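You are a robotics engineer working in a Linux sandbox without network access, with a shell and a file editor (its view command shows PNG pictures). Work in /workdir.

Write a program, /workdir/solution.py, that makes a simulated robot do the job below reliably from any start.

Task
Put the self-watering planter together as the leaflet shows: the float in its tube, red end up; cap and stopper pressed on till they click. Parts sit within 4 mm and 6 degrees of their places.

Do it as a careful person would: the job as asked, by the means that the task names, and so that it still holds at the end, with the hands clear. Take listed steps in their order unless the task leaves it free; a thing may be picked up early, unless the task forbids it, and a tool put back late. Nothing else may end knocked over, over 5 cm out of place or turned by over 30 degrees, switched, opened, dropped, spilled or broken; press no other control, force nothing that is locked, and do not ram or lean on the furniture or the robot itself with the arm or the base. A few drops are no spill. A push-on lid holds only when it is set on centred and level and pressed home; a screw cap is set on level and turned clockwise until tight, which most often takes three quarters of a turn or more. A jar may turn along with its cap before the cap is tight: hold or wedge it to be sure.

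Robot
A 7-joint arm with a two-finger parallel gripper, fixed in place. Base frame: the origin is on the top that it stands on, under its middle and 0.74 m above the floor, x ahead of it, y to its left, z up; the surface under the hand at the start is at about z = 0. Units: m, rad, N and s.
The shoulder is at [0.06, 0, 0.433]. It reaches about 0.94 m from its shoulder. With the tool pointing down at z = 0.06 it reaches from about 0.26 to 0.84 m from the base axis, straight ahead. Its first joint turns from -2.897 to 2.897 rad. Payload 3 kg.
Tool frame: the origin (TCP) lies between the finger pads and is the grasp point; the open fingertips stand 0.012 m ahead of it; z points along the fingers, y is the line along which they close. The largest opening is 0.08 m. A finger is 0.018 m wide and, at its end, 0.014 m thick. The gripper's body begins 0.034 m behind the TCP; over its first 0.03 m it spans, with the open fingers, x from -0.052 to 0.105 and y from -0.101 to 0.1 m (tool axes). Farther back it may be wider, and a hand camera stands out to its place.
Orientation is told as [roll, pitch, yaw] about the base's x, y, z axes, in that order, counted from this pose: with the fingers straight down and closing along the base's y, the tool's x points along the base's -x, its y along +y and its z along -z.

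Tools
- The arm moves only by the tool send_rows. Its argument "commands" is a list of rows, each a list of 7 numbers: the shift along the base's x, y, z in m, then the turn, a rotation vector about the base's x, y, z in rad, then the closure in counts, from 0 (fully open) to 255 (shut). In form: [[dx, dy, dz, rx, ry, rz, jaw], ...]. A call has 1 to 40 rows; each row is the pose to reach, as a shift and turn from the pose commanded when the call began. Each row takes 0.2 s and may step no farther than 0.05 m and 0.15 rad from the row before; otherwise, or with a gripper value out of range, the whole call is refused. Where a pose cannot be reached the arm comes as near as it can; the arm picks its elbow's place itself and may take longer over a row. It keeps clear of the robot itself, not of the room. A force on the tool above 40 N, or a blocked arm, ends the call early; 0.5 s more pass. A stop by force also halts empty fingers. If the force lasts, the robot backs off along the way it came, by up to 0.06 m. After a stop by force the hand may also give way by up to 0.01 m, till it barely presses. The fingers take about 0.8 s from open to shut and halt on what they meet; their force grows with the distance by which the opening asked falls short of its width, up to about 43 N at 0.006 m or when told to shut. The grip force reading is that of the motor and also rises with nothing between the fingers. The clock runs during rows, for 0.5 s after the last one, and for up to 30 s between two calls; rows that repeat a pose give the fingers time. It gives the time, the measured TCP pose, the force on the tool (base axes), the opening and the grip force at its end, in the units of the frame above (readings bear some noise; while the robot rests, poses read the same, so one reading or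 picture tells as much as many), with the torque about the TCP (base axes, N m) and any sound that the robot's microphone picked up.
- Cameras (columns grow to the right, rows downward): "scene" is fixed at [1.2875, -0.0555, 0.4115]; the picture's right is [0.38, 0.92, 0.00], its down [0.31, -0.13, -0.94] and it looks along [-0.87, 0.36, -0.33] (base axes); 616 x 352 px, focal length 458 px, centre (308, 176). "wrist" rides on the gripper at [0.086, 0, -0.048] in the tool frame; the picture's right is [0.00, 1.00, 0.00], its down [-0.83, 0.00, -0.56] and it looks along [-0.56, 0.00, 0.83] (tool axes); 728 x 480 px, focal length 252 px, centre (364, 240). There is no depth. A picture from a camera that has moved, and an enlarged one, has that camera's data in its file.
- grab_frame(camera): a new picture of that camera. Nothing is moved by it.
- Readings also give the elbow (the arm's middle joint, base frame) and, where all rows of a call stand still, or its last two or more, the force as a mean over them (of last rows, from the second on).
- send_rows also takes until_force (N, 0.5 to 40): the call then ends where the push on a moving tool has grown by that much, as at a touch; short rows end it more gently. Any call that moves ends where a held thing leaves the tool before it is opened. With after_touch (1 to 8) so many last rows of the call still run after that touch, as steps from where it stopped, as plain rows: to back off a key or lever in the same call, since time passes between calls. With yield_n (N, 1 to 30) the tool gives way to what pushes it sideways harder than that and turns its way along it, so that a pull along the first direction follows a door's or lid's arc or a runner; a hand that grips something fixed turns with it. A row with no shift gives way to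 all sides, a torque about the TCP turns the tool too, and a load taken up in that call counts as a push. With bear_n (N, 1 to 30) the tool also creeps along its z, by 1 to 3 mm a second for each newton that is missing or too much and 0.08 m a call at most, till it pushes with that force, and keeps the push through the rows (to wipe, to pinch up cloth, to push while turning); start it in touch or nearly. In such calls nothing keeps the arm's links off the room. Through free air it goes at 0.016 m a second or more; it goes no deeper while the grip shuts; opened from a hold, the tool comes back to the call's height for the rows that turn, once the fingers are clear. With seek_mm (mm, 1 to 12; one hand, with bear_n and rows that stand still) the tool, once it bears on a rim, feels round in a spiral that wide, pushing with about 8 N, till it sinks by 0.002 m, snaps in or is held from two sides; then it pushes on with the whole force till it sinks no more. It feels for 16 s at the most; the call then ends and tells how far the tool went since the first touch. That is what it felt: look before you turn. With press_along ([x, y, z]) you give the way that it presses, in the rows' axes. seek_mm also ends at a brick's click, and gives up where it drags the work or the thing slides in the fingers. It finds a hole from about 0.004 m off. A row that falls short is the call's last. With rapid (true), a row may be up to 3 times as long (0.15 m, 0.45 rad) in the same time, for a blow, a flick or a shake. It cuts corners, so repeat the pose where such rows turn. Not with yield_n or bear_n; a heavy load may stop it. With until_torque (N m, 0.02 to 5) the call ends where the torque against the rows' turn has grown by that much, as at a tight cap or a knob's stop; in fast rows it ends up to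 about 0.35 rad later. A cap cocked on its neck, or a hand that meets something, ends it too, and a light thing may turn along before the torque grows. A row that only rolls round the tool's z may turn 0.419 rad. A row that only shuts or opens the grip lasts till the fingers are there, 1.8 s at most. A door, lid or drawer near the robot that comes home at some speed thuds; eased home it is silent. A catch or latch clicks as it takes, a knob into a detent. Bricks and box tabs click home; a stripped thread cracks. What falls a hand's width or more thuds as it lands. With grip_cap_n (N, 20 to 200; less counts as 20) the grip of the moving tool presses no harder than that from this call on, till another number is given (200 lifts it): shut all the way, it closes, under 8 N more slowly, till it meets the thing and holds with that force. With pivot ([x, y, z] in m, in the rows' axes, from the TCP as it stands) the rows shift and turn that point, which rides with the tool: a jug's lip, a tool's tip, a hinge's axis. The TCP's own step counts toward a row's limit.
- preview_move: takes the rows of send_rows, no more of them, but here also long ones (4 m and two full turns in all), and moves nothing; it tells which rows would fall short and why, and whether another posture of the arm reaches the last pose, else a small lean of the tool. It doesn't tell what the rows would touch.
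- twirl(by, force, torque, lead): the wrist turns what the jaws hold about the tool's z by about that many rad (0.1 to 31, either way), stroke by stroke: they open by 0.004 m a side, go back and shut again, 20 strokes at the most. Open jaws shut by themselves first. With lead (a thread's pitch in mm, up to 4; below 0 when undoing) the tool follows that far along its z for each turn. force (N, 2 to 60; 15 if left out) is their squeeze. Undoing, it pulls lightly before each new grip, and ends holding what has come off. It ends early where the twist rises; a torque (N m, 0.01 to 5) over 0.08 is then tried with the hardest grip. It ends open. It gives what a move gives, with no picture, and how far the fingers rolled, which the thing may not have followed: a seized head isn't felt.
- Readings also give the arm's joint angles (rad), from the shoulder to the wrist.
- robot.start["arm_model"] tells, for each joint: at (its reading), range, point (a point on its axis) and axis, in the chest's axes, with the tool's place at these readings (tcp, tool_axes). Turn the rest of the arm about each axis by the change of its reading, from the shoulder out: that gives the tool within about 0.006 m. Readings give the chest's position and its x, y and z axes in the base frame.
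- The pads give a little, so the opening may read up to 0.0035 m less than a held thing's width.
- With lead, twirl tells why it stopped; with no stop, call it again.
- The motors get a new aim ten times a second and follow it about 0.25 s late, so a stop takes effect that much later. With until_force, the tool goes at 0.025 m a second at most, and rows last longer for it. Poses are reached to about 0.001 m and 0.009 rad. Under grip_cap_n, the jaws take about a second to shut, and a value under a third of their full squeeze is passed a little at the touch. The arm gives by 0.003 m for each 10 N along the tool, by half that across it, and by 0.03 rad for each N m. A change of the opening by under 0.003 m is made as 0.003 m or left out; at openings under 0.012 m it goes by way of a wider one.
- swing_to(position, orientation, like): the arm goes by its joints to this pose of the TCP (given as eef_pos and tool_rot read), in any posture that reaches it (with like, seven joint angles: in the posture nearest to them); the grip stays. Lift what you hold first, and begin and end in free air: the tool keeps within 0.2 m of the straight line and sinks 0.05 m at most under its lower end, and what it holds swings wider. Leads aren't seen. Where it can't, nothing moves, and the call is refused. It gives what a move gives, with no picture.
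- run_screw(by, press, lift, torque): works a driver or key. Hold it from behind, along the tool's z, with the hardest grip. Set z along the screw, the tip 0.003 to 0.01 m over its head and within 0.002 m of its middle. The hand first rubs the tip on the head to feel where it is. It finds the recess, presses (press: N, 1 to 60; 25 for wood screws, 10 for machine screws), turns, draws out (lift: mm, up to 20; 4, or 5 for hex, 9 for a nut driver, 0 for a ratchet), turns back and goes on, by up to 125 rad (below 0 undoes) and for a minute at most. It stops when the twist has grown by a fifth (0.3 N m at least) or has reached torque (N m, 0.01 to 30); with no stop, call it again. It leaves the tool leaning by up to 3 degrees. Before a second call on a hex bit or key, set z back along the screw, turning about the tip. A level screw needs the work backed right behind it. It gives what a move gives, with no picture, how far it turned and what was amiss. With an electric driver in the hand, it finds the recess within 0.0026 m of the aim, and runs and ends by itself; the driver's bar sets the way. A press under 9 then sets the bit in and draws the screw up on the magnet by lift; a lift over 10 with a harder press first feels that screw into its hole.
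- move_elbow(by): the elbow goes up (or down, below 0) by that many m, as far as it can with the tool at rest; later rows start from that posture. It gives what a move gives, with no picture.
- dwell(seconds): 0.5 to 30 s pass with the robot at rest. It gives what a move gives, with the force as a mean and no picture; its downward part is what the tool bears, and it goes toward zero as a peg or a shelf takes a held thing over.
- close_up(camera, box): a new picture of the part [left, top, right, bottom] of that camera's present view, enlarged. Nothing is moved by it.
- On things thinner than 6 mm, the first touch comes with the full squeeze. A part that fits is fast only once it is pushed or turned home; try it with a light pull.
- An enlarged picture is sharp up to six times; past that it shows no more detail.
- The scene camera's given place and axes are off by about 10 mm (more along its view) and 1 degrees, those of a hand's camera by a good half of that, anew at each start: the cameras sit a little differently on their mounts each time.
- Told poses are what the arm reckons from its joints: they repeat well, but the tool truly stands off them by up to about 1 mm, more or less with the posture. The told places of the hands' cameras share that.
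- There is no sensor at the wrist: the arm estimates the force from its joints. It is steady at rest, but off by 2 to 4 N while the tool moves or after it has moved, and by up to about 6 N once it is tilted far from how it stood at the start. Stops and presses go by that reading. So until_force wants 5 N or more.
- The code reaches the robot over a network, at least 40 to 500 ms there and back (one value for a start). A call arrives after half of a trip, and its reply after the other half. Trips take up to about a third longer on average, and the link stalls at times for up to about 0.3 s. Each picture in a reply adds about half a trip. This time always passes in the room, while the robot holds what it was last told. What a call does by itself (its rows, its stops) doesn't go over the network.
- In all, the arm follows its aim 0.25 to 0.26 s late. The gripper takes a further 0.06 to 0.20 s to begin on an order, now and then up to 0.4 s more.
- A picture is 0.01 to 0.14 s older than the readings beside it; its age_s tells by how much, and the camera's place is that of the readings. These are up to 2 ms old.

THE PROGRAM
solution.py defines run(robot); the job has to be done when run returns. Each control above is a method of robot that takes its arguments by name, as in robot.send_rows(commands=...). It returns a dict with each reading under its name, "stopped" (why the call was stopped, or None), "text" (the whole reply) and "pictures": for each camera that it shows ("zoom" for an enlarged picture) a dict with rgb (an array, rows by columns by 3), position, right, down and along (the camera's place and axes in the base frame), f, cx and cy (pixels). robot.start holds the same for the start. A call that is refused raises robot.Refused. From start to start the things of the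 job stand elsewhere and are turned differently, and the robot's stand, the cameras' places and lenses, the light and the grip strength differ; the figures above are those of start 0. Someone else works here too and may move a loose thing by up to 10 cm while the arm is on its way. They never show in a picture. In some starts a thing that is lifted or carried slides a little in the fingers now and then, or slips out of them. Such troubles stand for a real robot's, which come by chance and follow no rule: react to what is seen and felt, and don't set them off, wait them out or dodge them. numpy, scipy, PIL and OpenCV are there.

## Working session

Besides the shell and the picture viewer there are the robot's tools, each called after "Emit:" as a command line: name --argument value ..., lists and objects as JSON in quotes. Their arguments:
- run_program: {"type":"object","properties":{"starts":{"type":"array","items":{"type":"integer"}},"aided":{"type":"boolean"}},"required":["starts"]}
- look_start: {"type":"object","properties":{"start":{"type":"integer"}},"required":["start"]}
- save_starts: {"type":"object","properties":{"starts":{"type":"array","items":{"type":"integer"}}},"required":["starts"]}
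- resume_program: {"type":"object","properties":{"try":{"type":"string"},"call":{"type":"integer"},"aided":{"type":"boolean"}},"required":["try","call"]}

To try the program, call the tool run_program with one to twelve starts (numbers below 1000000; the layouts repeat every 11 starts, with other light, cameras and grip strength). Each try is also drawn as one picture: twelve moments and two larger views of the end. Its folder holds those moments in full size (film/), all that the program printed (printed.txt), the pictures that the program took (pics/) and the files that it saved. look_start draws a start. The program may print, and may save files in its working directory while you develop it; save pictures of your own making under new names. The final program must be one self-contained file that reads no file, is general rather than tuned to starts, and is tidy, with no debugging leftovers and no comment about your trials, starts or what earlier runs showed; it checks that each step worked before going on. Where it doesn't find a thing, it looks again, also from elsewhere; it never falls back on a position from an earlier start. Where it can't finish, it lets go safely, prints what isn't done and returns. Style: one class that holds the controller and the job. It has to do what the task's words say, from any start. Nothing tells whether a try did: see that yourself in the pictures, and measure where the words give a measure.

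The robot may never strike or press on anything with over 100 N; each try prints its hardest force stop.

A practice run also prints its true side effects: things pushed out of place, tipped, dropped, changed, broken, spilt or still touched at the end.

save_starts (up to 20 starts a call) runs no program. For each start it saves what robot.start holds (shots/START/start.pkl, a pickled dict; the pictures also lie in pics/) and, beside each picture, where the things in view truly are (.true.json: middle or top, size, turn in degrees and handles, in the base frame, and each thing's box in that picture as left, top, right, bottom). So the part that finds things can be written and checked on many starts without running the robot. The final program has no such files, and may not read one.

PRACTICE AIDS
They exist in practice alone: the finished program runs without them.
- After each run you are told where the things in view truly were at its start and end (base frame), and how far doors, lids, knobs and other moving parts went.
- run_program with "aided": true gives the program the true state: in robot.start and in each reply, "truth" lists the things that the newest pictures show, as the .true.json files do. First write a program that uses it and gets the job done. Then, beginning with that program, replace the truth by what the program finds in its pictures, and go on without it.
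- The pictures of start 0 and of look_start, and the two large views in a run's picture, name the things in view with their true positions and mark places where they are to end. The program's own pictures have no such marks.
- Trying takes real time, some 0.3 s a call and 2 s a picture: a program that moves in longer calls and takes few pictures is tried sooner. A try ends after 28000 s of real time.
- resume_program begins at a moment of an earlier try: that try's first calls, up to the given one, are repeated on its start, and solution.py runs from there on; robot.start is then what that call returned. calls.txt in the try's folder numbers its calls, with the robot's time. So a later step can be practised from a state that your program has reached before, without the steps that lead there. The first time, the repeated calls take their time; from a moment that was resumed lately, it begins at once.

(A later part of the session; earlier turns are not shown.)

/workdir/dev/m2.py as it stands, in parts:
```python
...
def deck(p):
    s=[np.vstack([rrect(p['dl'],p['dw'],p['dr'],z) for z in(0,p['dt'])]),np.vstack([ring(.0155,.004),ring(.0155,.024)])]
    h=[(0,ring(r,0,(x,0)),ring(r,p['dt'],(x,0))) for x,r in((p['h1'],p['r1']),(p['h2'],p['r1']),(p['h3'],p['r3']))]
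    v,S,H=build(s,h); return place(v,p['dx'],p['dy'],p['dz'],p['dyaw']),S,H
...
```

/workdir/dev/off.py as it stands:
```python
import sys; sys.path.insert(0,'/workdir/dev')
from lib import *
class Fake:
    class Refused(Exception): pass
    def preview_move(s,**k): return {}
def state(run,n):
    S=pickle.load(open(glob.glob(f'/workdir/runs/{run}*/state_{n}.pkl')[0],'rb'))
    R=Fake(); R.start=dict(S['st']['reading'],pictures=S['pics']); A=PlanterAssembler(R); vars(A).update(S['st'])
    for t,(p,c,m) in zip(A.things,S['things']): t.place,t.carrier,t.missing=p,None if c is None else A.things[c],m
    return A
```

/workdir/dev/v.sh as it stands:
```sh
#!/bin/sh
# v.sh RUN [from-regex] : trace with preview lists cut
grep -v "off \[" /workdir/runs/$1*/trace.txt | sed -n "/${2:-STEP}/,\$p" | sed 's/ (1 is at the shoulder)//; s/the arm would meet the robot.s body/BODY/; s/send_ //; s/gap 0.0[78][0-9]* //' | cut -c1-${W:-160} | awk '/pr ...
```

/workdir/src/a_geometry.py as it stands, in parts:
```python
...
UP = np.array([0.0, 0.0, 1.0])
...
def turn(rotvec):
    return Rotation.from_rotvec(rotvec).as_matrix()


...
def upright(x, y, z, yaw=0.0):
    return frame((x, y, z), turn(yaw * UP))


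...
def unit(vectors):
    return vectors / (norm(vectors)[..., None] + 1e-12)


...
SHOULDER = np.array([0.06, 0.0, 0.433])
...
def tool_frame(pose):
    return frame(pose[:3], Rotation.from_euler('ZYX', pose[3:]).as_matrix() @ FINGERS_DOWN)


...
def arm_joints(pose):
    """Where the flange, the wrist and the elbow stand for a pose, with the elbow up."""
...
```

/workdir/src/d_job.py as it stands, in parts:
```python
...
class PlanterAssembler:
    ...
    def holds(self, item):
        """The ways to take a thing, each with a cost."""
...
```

```bash
cd /workdir; N=6 dev/v.sh 039_start52 . | head -12; echo; dev/v.sh 039_start195 | head -50; echo; dev/v.sh 039_start74 | head -70
```

```text
   #1 t1 [-0.277  0.487  0.281] [0. 0. 0.] F [-0.1, 0.1, 0.0] q [ 0.2 -0.9  1.8  2.   1.   1.1  1.6]    
   #3 preview 7 rows: row 3, 4, 5, 6, 7 (row 3: BODY; short by 0.093 m and 0.157 rad; another posture of the arm reaches 
   #4 preview 7 rows: row 3, 4, 5, 6, 7 (row 3: BODY; short by 0.093 m and 0.157 rad; another posture of the arm reaches 
   #5 preview 7 rows: row 3, 4, 5, 6, 7 (row 3: BODY; short by 0.093 m and 0.157 rad; another posture of the arm reaches 
   #6 preview 6 rows: row 3, 4, 5, 6 (row 3: BODY; short by 0.102 m and 0.628 rad; another posture of the arm reaches the
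   #7 preview 6 rows: row 3, 4, 5, 6 (row 3: BODY; short by 0.102 m and 0.628 rad; another posture of the arm reaches the
   #8 preview 3 rows: row 2, 3 (row 2: BODY; short by 0.32 m and 1.955 rad; another posture of the arm reaches the last p
survey #120 20.2s 
   None
   None
   None
   None

STEP #31 deck
plan #31 0.0s ('deck', None)
   #32 preview 22 rows: row 13 (row 13: BODY; short by 0.008 m and 0.0 rad; another posture of the arm reaches the last pos
   #33 preview 19 rows: row 2, 3, 4, 5, 6, 7, 8, 9, 10 (row 2: joint 1, 7 at its end; short by 0.12 m and 1.047 rad; another postur
plan_tow #48 16.8s (array([-0.224,  0.313,  0.033,  4.44 , -0.36 , -0.36 ]), 26, array([-0.081,  0.272,  0.043,  5.28 ,  0.12 , -0.6  ]), [0.108, 0, 0])
plan_tow #48 1.5s None
   #49 t87 [0.046 0.503 0.243] [ 1.05  0.4  -0.  ] F [1.7, 0.0, 1.2] q [ 1.8  0.3 -0.3  2.1  0.3  1.1  0.3]    
   #50 t93 [-0.137  0.408  0.243] [ 3.09 -0.06 -0.22] F [-0.1, -1.3, -0.2] q [ 1.8  0.   0.2  2.7 -0.3  0.2 -0.8]    
   #51 t100 [-0.224  0.313  0.088] [-1.85 -0.36 -0.36] F [2.7, 0.4, -1.2] q [ 1.   1.   0.8  2.5 -1.   0.2 -1.7]    
refresh #52 0.2s (True, 'deck@[-0.228  0.196  0.012] err[-1.6 -0.8  0. ] dyaw-0.5 tilt0.0/0')
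   #53 t102 [-0.224  0.313  0.087] [-1.85 -0.36 -0.35] F [2.7, 0.5, -1.0] q [ 1.   1.   0.8  2.5 -1.   0.2 -1.7]    
   #54 t106 [-0.223  0.312  0.034] [-1.84 -0.36 -0.36] F [2.3, -0.3, 1.5] q [ 1.2  1.1  0.6  2.4 -1.1  0.1 -1.7] 7   
   #55 t112 [-0.199  0.303  0.041] [-1.72 -0.08 -0.47] F [3.1, -0.5, -0.1] q [ 0.8  1.3  0.8  2.4 -2.1  0.3 -1.2] 10  row 20: touch 
   #56 t113 [-0.2    0.302  0.041] [-1.72 -0.05 -0.47] F [0.7, -1.2, 2.5] q [ 0.8  1.3  0.8  2.4 -2.2  0.4 -1.1] 10  row 2: touch 
   #57 t114 [-0.2    0.302  0.041] [-1.72 -0.05 -0.47] F [0.6, -0.8, 2.3] q [ 0.8  1.3  0.8  2.4 -2.2  0.4 -1.1]    
   #58 t116 [-0.199  0.302  0.106] [-1.72 -0.05 -0.48] F [0.5, 0.1, -1.5] q [ 0.8  1.1  0.9  2.5 -2.   0.3 -1.2]    
drag #58 0.0s deck@[-0.217  0.205  0.012] err[8.6 7.7 0. ] dyaw-8.4 tilt0.0/0
pick #58 19.1s (True, 'deck', 'drag')
   #59 t117 [-0.2    0.302  0.106] [-1.72 -0.05 -0.48] F [0.5, 0.1, -1.5] q [ 0.8  1.1  0.9  2.5 -2.   0.3 -1.2]    
   #61 t123 [0.307 0.312 0.261] [-3.1  -0.05 -0.48] F [-1.0, -1.9, -1.3] q [-1.1  0.8  1.5  2.8 -1.2  0.4 -1.7]    
   #62 t128 swing [0.321 0.329 0.333] [0.9 0.  0. ] F [0.2, -0.3, -0.7] q [ 0.9 -0.2  0.   2.6  0.   0.8 -0. ]    
   #64 t134 [-0.164  0.295  0.206] [ 1.05  0.6  -0.  ] F [1.2, 0.4, 1.4] q [1.7 0.1 0.4 2.6 0.6 0.9 0.5]    
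   #67 t139 [-0.191  0.287  0.16 ] [1.31 0.6  0.  ] F [1.2, 0.5, -0.1] q [1.8 0.3 0.3 2.5 0.4 0.8 0.4]    
   #70 t141 [-0.19   0.288  0.16 ] [1.31 0.6  0.  ] F [-0.3, -1.4, 0.4] q [1.8 0.3 0.3 2.5 0.4 0.8 0.4]    
locate 3 1 0.95 [-0.214  0.202  0.013] 0
find #71 4.9s (True, 'deck@[-0.214  0.202  0.013] err[-0.3  0.9  0.6] dyaw-0.4 tilt0.0/0')
plan #71 0.0s ('deck', None)
   #72 preview 26 rows: row 20, 21 (row 20: joint 5, 6 at its end; short by 0.02 m and 0.017 rad; another posture of the arm reache
plan_tow #73 13.3s (array([-0.2  ,  0.303,  0.042,  4.56 ,  0.   , -0.6  ]), 63, array([ 0.167,  0.352,  0.033,  4.68 ,  0.24 , -0.36 ]), [0.108, 0, 0])
   #74 t161 [-0.19   0.288  0.16 ] [1.31 0.6  0.  ] F [-0.3, -1.3, 0.3] q [1.8 0.3 0.3 2.5 0.4 0.8 0.4]    
   #75 t167 [0.048 0.388 0.16 ] [ 2.02 -0.   -0.  ] F [1.2, 0.1, 0.2] q [ 1.4  0.2  0.1  2.7 -0.2  0.2 -0.3]    
   #76 t173 [-0.11   0.338  0.161] [-1.97 -0.   -0.38] F [1.7, -1.5, -0.6] q [ 1.1  0.4  0.6  2.9 -0.6 -0.2 -2.1]    
   #77 t175 [-0.199  0.303  0.118] [-1.72 -0.   -0.61] F [0.2, -1.2, 0.8] q [ 1.5  0.7  0.4  2.7 -0.7 -0.6 -2.2]    
plan #77 0.0s ('deck', None)
   #78 preview 21 rows: row 3, 4, 5, 6, 7 (row 3: BODY; short by 0.021 m and 0.0 rad; another posture of the arm reaches th
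   #79 preview 21 rows: row 3, 4, 5, 6, 7 (row 3: BODY; short by 0.021 m and 0.0 rad; another posture of the arm reaches th
plan_tow #85 11.7s None
plan_tow #85 1.5s None
plan #85 0.0s ('deck', None)
plan #85 0.0s ('deck', None)
pick #85 32.7s (False, 'deck', '')
plan_shove #85 4.4s None
pick #85 4.4s (False, 'deck', '')
plan #85 0.0s ('deck', None)
   #86 preview 21 rows: row 3, 4, 5, 6, 7 (row 3: BODY; short by 0.021 m and 0.0 rad; another posture of the arm reaches th
   #87 preview 21 rows: row 3, 4, 5, 6, 7 (row 3: BODY; short by 0.021 m and 0.0 rad; another posture of the arm reaches th
plan_tow #93 11.9s None
plan_tow #93 1.5s None
plan #93 0.0s ('deck', None)
plan #93 0.0s ('deck', None)

STEP #31 deck
plan #31 0.0s ('deck', None)
plan_tow #32 18.0s (array([-0.22 ,  0.313,  0.038,  4.44 , -0.36 , -0.48 ]), 53, array([ 0.191,  0.34 ,  0.042,  4.44 ,  0.   , -0.6  ]), [0.108, 0, 0])
   #33 t71 [0.046 0.501 0.243] [1.05 0.4  0.  ] F [-1.7, -0.8, 0.2] q [ 1.9  0.4 -0.4  2.1  0.3  1.1  0.3]    
   #34 t77 [-0.134  0.407  0.243] [ 3.08 -0.05 -0.29] F [0.9, -0.7, -0.1] q [ 2.1  0.  -0.2  2.7 -0.6  0.1 -0.6]    
   #35 t84 [-0.22   0.313  0.093] [-1.84 -0.36 -0.48] F [0.3, -0.8, -1.1] q [ 0.8  1.2  0.8  2.5 -1.4  0.2 -1.6]    
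refresh #36 0.2s (True, 'deck@[-0.226  0.196  0.012] err[-0.2 -1.4  0. ] dyaw-0.6 tilt0.0/0')
   #37 t85 [-0.218  0.313  0.093] [-1.84 -0.36 -0.48] F [0.0, -1.0, -0.9] q [ 0.8  1.1  0.8  2.5 -1.4  0.2 -1.5]    
   #38 t89 [-0.22   0.312  0.038] [-1.85 -0.36 -0.47] F [-0.1, -1.0, 0.1] q [ 0.9  1.2  0.7  2.3 -1.5  0.2 -1.5] 7   
   #39 t92 [-0.209  0.305  0.041] [-1.78 -0.13 -0.48] F [-0.2, -2.4, 1.4] q [ 0.9  1.2  0.7  2.3 -2.1  0.2 -1. ] 10  row 11: touch 
   #40 t94 [-0.198  0.301  0.041] [-1.72 -0.07 -0.47] F [1.3, -2.0, 0.5] q [ 1.   1.1  0.7  2.3 -2.2  0.2 -0.9] 10  row 7: touch 
   #41 t95 [-0.199  0.301  0.041] [-1.72 -0.07 -0.47] F [1.3, -2.0, 0.0] q [ 1.   1.1  0.7  2.3 -2.2  0.2 -0.9]    
   #42 t97 [-0.199  0.301  0.106] [-1.72 -0.07 -0.48] F [0.0, -2.8, -0.3] q [ 1.   0.9  0.8  2.5 -2.1  0.1 -1. ]    
drag #42 0.0s deck@[-0.215  0.2    0.012] err[10.6  3.   0. ] dyaw-8.4 tilt0.0/0
pick #42 18.9s (True, 'deck', 'drag')
   #43 t98 [-0.199  0.301  0.106] [-1.72 -0.07 -0.48] F [0.0, -2.7, 0.0] q [ 1.   0.9  0.8  2.5 -2.1  0.1 -1. ]    
   #45 t103 [0.307 0.311 0.26 ] [-3.1  -0.07 -0.48] F [1.3, -2.5, 0.1] q [ 0.7  0.2 -0.2  2.5 -2.1 -0.6 -0.5]    
   #46 t107 swing [0.321 0.329 0.333] [0.9 0.  0. ] F [1.1, -2.1, 0.7] q [ 0.9 -0.2  0.   2.6  0.   0.8 -0. ]    
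   #48 t112 [-0.164  0.29   0.206] [1.05 0.6  0.  ] F [-1.1, -1.9, -0.3] q [1.8 0.1 0.3 2.6 0.6 0.9 0.5]    
   #51 t115 [-0.211  0.287  0.16 ] [ 1.57  0.6  -0.  ] F [-0.6, -0.6, 0.8] q [1.9 0.4 0.3 2.4 0.3 0.9 0.4]    
   #54 t117 [-0.211  0.287  0.16 ] [ 1.57  0.6  -0.  ] F [-0.8, -0.7, 1.0] q [1.9 0.4 0.3 2.4 0.3 0.9 0.4]    
locate 3 1 0.96 [-0.21   0.199  0.013] 0
find #55 4.5s (True, 'deck@[-0.21   0.199  0.013] err[ 0.1 -0.5  1.2] dyaw0.4 tilt0.0/0')
plan #55 0.0s ('deck', None)
plan_tow #56 50.5s (array([-0.199,  0.306,  0.042,  4.44 ,  0.   , -0.6  ]), 23, array([-0.085,  0.273,  0.043,  5.28 ,  0.12 , -0.6  ]), [0.108, 0, 0])
plan_tow #56 1.5s None
   #57 t150 [-0.211  0.287  0.16 ] [ 1.57  0.6  -0.  ] F [-0.6, -0.8, 0.8] q [1.9 0.4 0.3 2.4 0.3 0.9 0.4]    
   #58 t156 [0.048 0.397 0.16 ] [ 2.31  0.3  -0.29] F [0.0, -1.1, -0.1] q [ 1.8  0.2 -0.2  2.6 -0.8  0.5  0.1]    
   #59 t162 [-0.198  0.306  0.097] [-1.84  0.   -0.6 ] F [1.8, -2.4, -0.6] q [ 0.8  1.1  0.9  2.5 -2.6  0.3 -0.6]    
refresh #60 0.2s (True, 'deck@[-0.21   0.199  0.013] err[0.2 0.1 1.2] dyaw0.3 tilt0.0/0')
   #61 t163 [-0.199  0.307  0.098] [-1.84  0.   -0.6 ] F [1.8, -2.7, -1.2] q [ 0.8  1.1  0.9  2.5 -2.5  0.3 -0.6]    
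   #62 t167 [-0.199  0.306  0.043] [-1.84 -0.   -0.61] F [1.0, -2.6, 0.6] q [ 0.8  1.3  0.8  2.4 -2.6  0.3 -0.7] 7   
   #63 t176 [-0.146  0.288  0.032] [-1.48  0.   -0.36] F [0.7, -1.4, 0.3] q [ 1.1  1.   0.5  2.4 -2.2  0.1 -1.1] 10   
   #64 t184 [-0.085  0.273  0.043] [-1.    0.12 -0.59] F [-1.2, -2.3, 3.7] q [ 1.1  1.   0.4  2.2 -2.5 -0.4 -1.4] 10   
   #65 t184 [-0.085  0.273  0.043] [-1.    0.12 -0.59] F [-1.5, -2.3, 3.5] q [ 1.1  1.   0.4  2.2 -2.5 -0.4 -1.4]    
   #66 t186 [-0.085  0.273  0.107] [-1.    0.12 -0.6 ] F [-0.3, -1.7, 0.3] q [ 1.1  0.8  0.4  2.3 -2.5 -0.4 -1.4]    
drag #66 0.0s deck@[-0.144  0.235  0.013] err[66.5 36.1  1.2] dyaw-29.1 tilt0.0/0
pick #66 57.4s (True, 'deck', 'drag')
   #67 t187 [-0.085  0.273  0.107] [-1.    0.12 -0.6 ] F [0.2, -1.4, 0.4] q [ 1.1  0.8  0.4  2.3 -2.5 -0.4 -1.4]    
   #68 preview 6 rows: row 1, 2, 3, 4, 5, 6 (row 1: joint 5, 6 at its end; short by 0.039 m and 0.0 rad; another posture of the ar
   #69 preview 3 rows: row 1, 2, 3 (row 1: joint 5, 6 at its end; short by 0.131 m and 0.0 rad; another posture of the arm reaches
   #73 t192 [0.252 0.242 0.201] [-2.16  0.12 -0.6 ] F [0.6, -1.1, 0.6] q [-0.2  0.5  0.6  2.4 -2.7 -0.6 -1.1]    
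   #74 t196 swing [0.321 0.33  0.333] [ 0.9 -0.   0. ] F [1.1, -0.7, 0.2] q [ 0.9 -0.2  0.   2.6  0.   0.8 -0. ]    
   #76 t201 [-0.071  0.308  0.206] [ 0.78  0.6  -0.  ] F [-0.9, -0.9, -0.3] q [1.3 0.1 0.5 2.7 0.6 0.9 0.5]    
   #79 t204 [-0.126  0.317  0.16 ] [ 1.31  0.6  -0.  ] F [-0.8, -0.9, -0.1] q [1.4 0.3 0.5 2.5 0.2 0.8 0.4]    
   #82 t212 [0.049 0.363 0.16 ] [ 2.46 -0.03  0.  ] F [0.5, -0.4, 0.1] q [ 1.1  0.2  0.4  2.8 -0.3  0.1 -0.7]    
   #83 t216 [-0.106  0.272  0.16 ] [-2.35 -0.4   0.  ] F [-0.4, -1.3, 0.3] q [ 0.5  0.5  1.2  2.8 -0.5  0.4 -1.8]    
locate 3 1 0.9 [-0.148  0.23   0.013] 0
find #84 5.4s (True, 'deck@[-0.148  0.23   0.013] err[ 0.6 -0.5  0.8] dyaw-0.4 tilt0.0/0')
plan #84 0.0s ('deck', None)
plan_tow #85 14.0s (array([-0.097,  0.29 ,  0.043,  4.68 ,  0.12 , -0.6  ]), 42, array([ 0.161,  0.373,  0.033,  4.68 ,  0.24 , -0.36 ]), [0.108, 0, 0])
   #86 t236 [-0.106  0.272  0.16 ] [-2.35 -0.4   0.  ] F [-0.4, -1.3, 0.4] q [ 0.5  0.5  1.2  2.8 -0.5  0.4 -1.8]    
   #87 t242 [-0.098  0.29   0.098] [-1.6   0.12 -0.6 ] F [1.1, -2.0, -0.2] q [ 0.3  1.2  0.8  2.6 -2.2  0.2 -1.6]    
refresh #88 0.2s (True, 'deck@[-0.148  0.231  0.013] err[ 0.9 -0.3  0.8] dyaw-0.6 tilt0.0/0')
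   #89 t243 [-0.096  0.29   0.098] [-1.6   0.12 -0.6 ] F [0.3, -1.6, 0.1] q [ 0.3  1.2  0.8  2.6 -2.2  0.2 -1.6]    
   #90 t247 [-0.097  0.29   0.043] [-1.6   0.12 -0.6 ] F [0.1, -2.1, -0.3] q [ 0.3  1.3  0.7  2.5 -2.3  0.3 -1.6] 7   
   #91 t256 [-0.036  0.314  0.043] [-1.24 -0.12 -0.6 ] F [0.7, -1.4, -0.2] q [ 1.2  1.   0.2  2.  -2.6 -0.6 -1. ] 10   
   #92 t258 [-0.013  0.319  0.043] [-1.24 -0.12 -0.6 ] F [-0.6, -0.9, 0.3] q [ 1.1  1.   0.3  2.  -2.9 -0.6 -0.8] 10   
   #93 t259 [-0.013  0.323  0.042] [-1.25 -0.11 -0.59] F [-1.0, -2.0, 0.6] q [ 1.1  1.   0.3  2.  -2.8 -0.6 -0.8] 10   
   #94 t260 [-0.013  0.323  0.042] [-1.25 -0.11 -0.59] F [-1.1, -1.8, 0.6] q [ 1.1  1.   0.3  2.  -2.8 -0.6 -0.8]    
   #95 t261 [-0.015  0.322  0.061] [-1.25 -0.11 -0.59] F [-1.4, 0.1, 0.8] q [ 1.1  1.   0.3  2.  -2.8 -0.6 -0.8]    
drag #95 0.0s deck@[-0.071  0.277  0.013] err[77.7 46.4  0.8] dyaw-6.2 tilt0.0/0
pick #95 21.5s (True, 'deck', 'drag')
   #96 t262 [-0.015  0.322  0.061] [-1.25 -0.11 -0.59] F [-1.4, -0.2, 1.0] q [ 1.1  1.   0.3  2.  -2.8 -0.6 -0.8]    
   #97 preview 5 rows: row 1, 2, 3, 4, 5 (row 1: joint 5, 6 at its end; short by 0.175 m and 0.017 rad; another posture of the arm
   #98 preview 3 rows: row 1, 2, 3 (row 1: joint 5, 6 at its end; short by 0.175 m and 0.017 rad; another posture of the arm reach
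find #413 50.0s (False, 'deck@[-0.071  0.277  0.013] err[77.7 46.4  0.8] dyaw-6.2 tilt0.0/0')
pick #413 50.0s (False, 'deck', '')
   #414 t337 [-0.015  0.322  0.061] [-1.25 -0.11 -0.59] F [-1.3, 0.2, 1.0] q [ 1.1  1.   0.3  2.  -2.8 -0.6 -0.8]    
   #415 preview 5 rows: row 1, 2, 3, 4, 5 (row 1: joint 5, 6 at its end; short by 0.175 m and 0.017 rad; another posture of the arm
```

```bash
cd /workdir; dev/v.sh 039_start30 "STEP #1" | head -20; cd dev; cat > t47.py <<'E'
from off import *
A=state('039_start30',31)
np.set_printoptions(precision=2,suppress=True,linewidth=200)
def bend(pose):
    f,w,e=arm_joints(pose); z=tool_frame(pose)[:3,2]
    out=unit((w-SHOULDER)*[1,1,0]); d=unit(w-e); side=np.cross(UP,out)
    # true forearm axis is offset by the elbow's crank
    d=turn(side*0.21)@d
    inward=np.cross(side,d)
    return z@inward, z@side
print(bend(np.array([0.4839,0.0168,0.2615,0,0,0])),bend(np.array([0.079,0.394,0.361,0,0,0])))
for y in np.arange(0.36,0.21,-0.02):
    row=''
    for x in np.arange(-0.26,0.13,0.03):
        A.deck.place=upright(x,y,0,1.2 if x<-0.15 else 0.4)
        H=A.holds(A.deck)
        if H:
            h=min(H,key=lambda h:h.cost); row+=' %4.1f/%4.1f/%4.1f'%(h.cost,h.pose[3],h.pose[4])
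        else: row+='     .         '
    print('%.2f'%y,row,flush=True)
E
python3 t47.py
```

```text
STEP #107 stopper
plan #107 0.0s ('stopper', None)
plan #107 0.0s ('stopper', None)
plan #107 0.0s ('stopper', None)
pick #107 0.5s (False, 'stopper', '')
plan_shove #107 3.0s None
pick #107 3.0s (False, 'stopper', '')
plan #107 0.0s ('stopper', None)
plan #107 0.0s ('stopper', None)
plan #107 0.0s ('stopper', None)
pick #107 0.5s (False, 'stopper', '')
plan_shove #107 3.1s None
pick #107 3.1s (False, 'stopper', '')
   #109 t295 [0.048 0.502 0.282] [ 1.05  0.4  -0.  ] gap 0.0375 F [-0.3, 0.9, 1.2] q [ 0.6  0.4  1.   2.1 -0.2  1.2  0.7]    
(np.float64(0.5226483394752653), np.float64(0.0)) (np.float64(0.7556874052713015), np.float64(0.0))
0.36      .           5.3/ 2.6/-0.3  4.2/ 2.8/-0.1  3.7/ 0.2/ 0.2  2.5/ 3.5/-0.1  4.9/ 3.7/ 0.2     .              .           5.8/ 5.1/ 0.6  2.6/ 2.0/-0.4  2.2/ 1.8/-0.3  1.9/ 1.8/-0.2  1.5/ 1.7/ 0.0  1.5/ 1.6/ 0.0
0.34      .           5.4/ 2.9/-0.4  4.1/ 0.2/ 0.7  3.0/ 0.4/ 0.3  2.6/ 3.7/-0.2  3.7/ 3.8/ 0.1  8.1/ 5.0/ 0.6  3.3/ 5.1/ 0.4  2.6/ 2.1/-0.4  2.3/ 2.1/-0.3  1.7/ 2.0/-0.1  1.5/ 1.7/ 0.0  1.5/ 1.6/ 0.0  1.4/ 1.3/ 0.0
0.32   6.3/ 0.0/ 0.7  4.2/ 0.2/ 0.7  3.2/ 0.5/ 0.7  3.0/ 0.7/ 0.4  3.3/ 0.8/ 0.0  2.8/ 4.2/ 0.0  3.0/ 5.0/ 0.2  2.2/ 5.0/ 0.1  1.8/ 5.0/ 0.0  2.1/ 2.2/ 0.0  1.5/ 2.4/ 0.0  1.5/ 2.4/ 0.0  1.5/ 2.2/ 0.0  1.4/ 0.8/ 0.0
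0.30      .           5.3/ 0.5/ 0.7  3.3/ 0.7/ 0.7  3.0/ 0.8/ 0.6  3.7/ 0.8/ 0.2  3.5/ 5.0/ 0.0  2.9/ 5.2/ 0.0  2.0/ 4.9/ 0.0  2.2/ 5.0/ 0.1  2.4/ 4.6/ 0.2  2.1/ 4.5/ 0.1  1.7/ 4.3/ 0.0  1.7/ 4.2/ 0.0  1.6/ 2.1/ 0.0
0.28      .           4.4/ 0.9/ 0.7  3.4/ 0.9/ 0.7  3.3/ 0.9/ 0.6  3.9/ 4.7/-0.3  3.4/ 5.0/-0.1  4.3/ 5.2/-0.3  5.5/ 4.9/ 0.1     .           2.4/ 4.5/ 0.0  1.8/ 4.5/ 0.0  1.8/ 4.5/ 0.0  1.7/ 4.3/ 0.0  1.7/ 4.1/ 0.0
0.26      .              .           4.0/ 1.2/ 0.7  4.1/ 4.3/-0.5  4.1/ 4.7/-0.4  4.1/ 5.0/-0.4  4.3/ 2.0/ 0.6  3.7/ 1.3/ 0.6  3.4/ 1.6/ 0.6  2.7/ 4.5/-0.3  2.6/ 4.6/-0.3  2.5/ 4.7/-0.3  2.5/ 4.6/-0.3  2.5/ 3.9/-0.3
0.24      .              .              .              .              .           4.5/ 1.8/ 0.7  3.4/ 1.4/ 0.6  3.3/ 1.7/ 0.7  3.1/ 1.4/ 0.7  3.1/ 1.4/ 0.7  3.1/ 1.4/ 0.7  3.1/ 1.3/ 0.7  3.1/ 1.2/ 0.7  3.1/ 1.1/ 0.7
Still running in the background as job /tmp/bash_jobs.1000/c84fa75c85b5 (pid 10128).
```

```bash
cd /workdir; wc -l src/*.py; cat src/a_geometry.py
```

```text
   274 src/a_geometry.py
   240 src/b_parts.py
   453 src/c_vision.py
   988 src/d_job.py
  1955 total
"""Assembles the self-watering planter in the order of its leaflet.

The wrist camera finds every part by fitting its outline; grasps and paths are
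chosen against a model of the hand and of what stands around. Every step is
checked, and repeated from a new look where it did not work.
"""
import contextlib
import copy
import heapq
import itertools
from types import SimpleNamespace

import cv2
import numpy as np
from scipy.spatial import cKDTree
from scipy.spatial.transform import Rotation

UP = np.array([0.0, 0.0, 1.0])
CUBE = np.array(list(itertools.product((-1, 1), repeat=3)))


# ---------------------------------------------------------------- geometry

def turn(rotvec):
    return Rotation.from_rotvec(rotvec).as_matrix()


def frame(position=(0, 0, 0), axes=None):
    out = np.eye(4)
    out[:3, 3] = position
    if axes is not None:
        out[:3, :3] = axes
    return out


def upright(x, y, z, yaw=0.0):
    return frame((x, y, z), turn(yaw * UP))


def apply(place, points):
    return np.asarray(points) @ place[:3, :3].T + place[:3, 3]


def local(place, points):
    return (np.asarray(points) - place[:3, 3]) @ place[:3, :3]


def heading(place):
    return np.arctan2(place[1, 0], place[0, 0])


def tilt(place):
    return np.arccos(np.clip(place[2, 2], -1, 1))


def wrap(angle, period=2 * np.pi):
    return (angle + period / 2) % period - period / 2


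def norm(vectors):
    return np.linalg.norm(vectors, axis=-1)


def unit(vectors):
    return vectors / (norm(vectors)[..., None] + 1e-12)


def ramp(value, start, end):
    return np.clip((value - start) / (end - start), 0, 1)


def ring(radius, z, x=0.0, count=36):
    angle = np.arange(count) * 2 * np.pi / count
    return np.stack([x + radius * np.cos(angle), radius * np.sin(angle), np.full(count, z)], 1)


def lathe(*profile):
    return np.vstack([ring(radius, z) for radius, z in profile])


def rounded_rectangle(length, width, radius, z):
    points = ring(radius, z, count=24) @ turn(UP * np.pi / 24).T
    points[:, :2] += np.sign(points[:, :2]) * [length / 2 - radius, width / 2 - radius]
    return points


def box(x, y, z):
    """A box from its three ranges, as [middle, half size]."""
    ranges = np.array([x, y, z], float)
    return np.stack([ranges.mean(1), np.ptp(ranges, axis=1) / 2])


def corners(boxes):
    return (boxes[:, None, 0] + CUBE * boxes[:, None, 1]).reshape(-1, 3)


def box_skin(block, step=0.005):
    """Points on the faces of a box."""
    lines = [np.linspace(-half, half, int(2 * half / step) + 2) for half in block[1]]
    points = np.stack(np.meshgrid(*lines), -1).reshape(-1, 3)
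    return block[0] + points[(abs(points) > block[1] - 1e-9).any(1)]


def balls(points, radius):
    return np.c_[points, np.full(len(points), radius)]


def round_skin(*profile, step=0.005):
    """Points on the surface that a profile of (radius, z) sweeps."""
    rings = []
    for a, b in itertools.pairwise(np.array(profile, float)):
        for radius, z in np.linspace(a, b, int(norm(b - a) / step) + 2):
            rings.append(ring(radius, z, count=int(2 * np.pi * radius / step) + 1))
    return np.vstack(rings)


def best_first(starts, judge, budget):
    """Paths over a lattice, each as the states of its cells, in the order of the rank of their ends.

    judge(cell, path so far) gives (rank, state), or None where the cell is barred.
    """
    queue, seen, cells, path = [], set(), starts, []
    while len(seen) < budget:
        for cell in set(cells) - seen:
            seen.add(cell)
            verdict = judge(np.array(cell), path)
            if verdict:
                heapq.heappush(queue, (verdict[0] + 0.002 * len(path), cell, [*path, verdict[1]]))
        if not queue:
            return
        _, cell, path = heapq.heappop(queue)
        yield path
        cells = [tuple(cell + side * step) for side in (-1, 1) for step in np.eye(len(cell), dtype=int)]


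# ---------------------------------------------------------------- the robot
# A pose of the hand is (x, y, z, yaw, lean, roll). Its yaw is not wrapped, so it also tells how far the wrist is wound.
# A lean above 0 raises the camera's side of the hand.

SHOULDER = np.array([0.06, 0.0, 0.433])
UPPER_ARM, FOREARM, LINK_RADIUS, WRIST_RADIUS = 0.327, 0.393, 0.07, 0.09
WRIST_WIND = (-2.077, 3.648)
EASY_POSTURE = (-0.2, 0.0, 2.6, 0.0, 0.77, 0.0)  # joints 2 to 7
SHELF_FRONT, SHELF_LEVEL, WALL = 0.1, 0.58, 0.36
FINGERS_DOWN = np.diag([-1.0, 1.0, -1.0])
MOUNTING_PLATE = box((-0.2, 0.148), (-0.135, 0.2145), (0.066, 0.1))
POLE = box((-0.19, -0.14), (0.147, 0.197), (0.1, 0.7))
ROBOT_SKIN = np.vstack([box_skin(MOUNTING_PLATE, 0.008),
                        round_skin((0.045, 0.1), (0.045, 0.112), (0.025, 0.112), (0.025, 0.7), step=0.012) + POLE[0] * [1, 1, 0],
                        round_skin((0.13, 0), (0.13, 0.066), step=0.01),
                        round_skin((0.1, 0.1), (0.1, 0.35), (0.13, 0.38), (0.13, 0.55), step=0.02) + SHOULDER * [1, 1, 0]])


def tool_frame(pose):
    return frame(pose[:3], Rotation.from_euler('ZYX', pose[3:]).as_matrix() @ FINGERS_DOWN)


def azimuth(point):
    return np.arctan2(point[1] - SHOULDER[1], point[0] - SHOULDER[0])


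def pose_of(tool, yaw=None):
    """The pose of a tool frame, with the yaw nearest to the given one, or else to the middle of the wrist's range."""
    pose = np.r_[tool[:3, 3], Rotation.from_matrix(tool[:3, :3] @ FINGERS_DOWN).as_euler('ZYX')]
    yaw = azimuth(apply(tool, -0.207 * UP)) + np.mean(WRIST_WIND) if yaw is None else yaw
    pose[3] = yaw + wrap(pose[3] - yaw)
    return pose


def shifted(pose, shift):
    return pose + np.r_[shift, 0, 0, 0]


def arm_joints(pose):
    """Where the flange, the wrist and the elbow stand for a pose, with the elbow up."""
    tool = tool_frame(pose)
    flange = apply(tool, -0.207 * UP)
    outward = (flange - SHOULDER) * [1, 1, 0]
    across = outward - (outward @ tool[:3, 2]) * tool[:3, 2]
    wrist = flange - 0.088 * across / norm(across)
    span = norm(wrist - SHOULDER)
    bend = np.arccos(np.clip((span ** 2 + UPPER_ARM ** 2 - FOREARM ** 2) / (2 * span * UPPER_ARM), -1, 1))
    rise = np.arcsin((wrist - SHOULDER)[2] / span) + bend
    return flange, wrist, SHOULDER + UPPER_ARM * (np.cos(rise) * outward / norm(outward) + np.sin(rise) * UP)


def strain(pose, row):
    """A rough measure of how awkward a pose is for the arm: 0 at ease, above 1 out of bounds.

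    row is the frame of the line of work, with y away from the robot: the wall behind it may carry shelves.
    """
    flange, wrist, elbow = arm_joints(pose)
    stretch, wind = norm(wrist - SHOULDER), pose[3] - azimuth(flange)
    past_pole = abs(azimuth(wrist) - 0.1 * np.sign(azimuth(wrist)))
    links = local(row, np.vstack([flange, np.linspace(wrist, elbow, 5)])) + LINK_RADIUS
    shelved = np.maximum(np.minimum(links[:, 1] - SHELF_FRONT, links[:, 2] - SHELF_LEVEL), links[:, 1] - WALL).max()
    return max(0, (stretch - 0.66) / 0.054, (0.27 - stretch) / 0.06, (past_pole - 1.75) / 0.35, 1 + shelved / 0.02,
               (WRIST_WIND[0] + 0.5 - wind) / 0.55, (wind - WRIST_WIND[1] + 0.5) / 0.55)


def finger_boxes(gap):
    """Both fingers, from the tips back, and last the palm."""
    half = gap / 2
    sections = [(0.009, 0.0, 0.015, -0.0095, 0.012), (0.0105, 0.002, 0.020, -0.021, -0.0095),
                (0.0105, 0.005, 0.026, -0.034, -0.021)]
    fingers = [box((-x, x), sorted((side * (half + inner), side * (half + outer))), (back, front))
               for x, inner, outer, back, front in sections for side in (-1, 1)]
    return np.array([*fingers, box((-0.021, 0.021), (-0.102, 0.102), (-0.05, -0.034))])


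def hand_bodies(gap, camera):
    """The hand as (frame, boxes) in the tool's frame."""
    housing = [box((-0.026, 0.026), (-0.102, 0.102), (-0.07, -0.05)),
               box((-0.032, 0.032), (-0.102, 0.102), (-0.105, -0.07)),
               box((-0.053, -0.02), (-0.017, 0.017), (-0.085, -0.043)),
               box((-0.045, 0.045), (-0.088, 0.045), (-0.15, -0.105)),
               box((-0.06, 0.06), (-0.06, 0.06), (-0.27, -0.15))]
    return [(np.eye(4), np.vstack([finger_boxes(gap), housing])),
            (camera, np.array([box((-0.017, 0.017), (-0.017, 0.017), (-0.03, 0.002))])),
            (frame((0.06, 0, -0.08), turn([0, -0.58, 0])), np.array([box((-0.04, 0.04), (-0.012, 0.012), (-0.01, 0.01))]))]


def distance(place, boxes, obstacles, enough=0.02):
    """The least distance of boxes at a place from obstacles (x, y, z, radius); below 0 where they overlap."""
    points, ends = local(place, obstacles[:, :3]), corners(boxes)
    near = ((points > ends.min(0) - 2 * enough) & (points < ends.max(0) + 2 * enough)).all(1)
    beyond = abs(points[near, None] - boxes[:, 0]) - boxes[:, 1]
    apart = norm(np.maximum(beyond, 0)) + np.minimum(beyond.max(-1), 0)
    return (apart - obstacles[near, 3:]).min(initial=enough)


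def clearance(pose, bodies, obstacles, enough=0.02, floor=True):
    """The least distance of bodies that ride on the tool from obstacles and from the table."""
    tool = tool_frame(pose)
    return min(min(distance(tool @ place, boxes, obstacles, enough),
                   apply(tool @ place, corners(boxes))[:, 2].min() if floor else enough) for place, boxes in bodies)


def spread(poses, step, angle):
    """The poses along straight legs through the given ones, the first left out."""
    out = []
    for a, b in itertools.pairwise(poses):
        count = np.ceil(max(norm(b[:3] - a[:3]) / step, abs(b[3:] - a[3:]).sum() / angle, 1))
        out.extend(np.linspace(a, b, int(count) + 1)[1:])
    return out


def sweep(start, goal):
    """Poses that lead from one pose to another round the robot's column."""
    ends = np.array([[azimuth(pose), norm((pose - np.r_[SHOULDER, 0, 0, 0])[:2]), *pose[2:]] for pose in (start, goal)])
    count = int(max(abs(ends[1] - ends[0]) / [0.3, 9, 9, 0.9, 9, 9])) + 2
    return [np.r_[SHOULDER[:2] + radius * np.array([np.cos(angle), np.sin(angle)]), rest]
            for angle, radius, *rest in np.linspace(*ends, count)]


def swung(pose, bearing):
    """The pose, carried round the robot's column to that azimuth."""
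    angle = bearing - azimuth(pose)
    return np.r_[SHOULDER + turn(angle * UP) @ (pose[:3] - SHOULDER), pose[3] + angle, pose[4:]]


def eased(pose, straighten):
    """A pose like this one at an easy distance and bearing from the robot, where the hand can turn freely."""
    pose = swung(pose, np.clip(azimuth(pose), -1.6, 1.6))
    outward = pose[:2] - SHOULDER[:2]
    radius = np.clip(norm(outward), 0.36, 0.6)
    return np.r_[SHOULDER[:2] + outward * radius / norm(outward), pose[2:4], pose[4:] * (not straighten)]


# Each gives the poses between the two ends of a way.
DETOURS = (lambda start, goal: sweep(start, goal)[1:-1],
           lambda start, goal: [],
           lambda start, goal: sweep(eased(start, False), eased(goal, False)),
           lambda start, goal: sweep(eased(start, True), eased(goal, True)))
```

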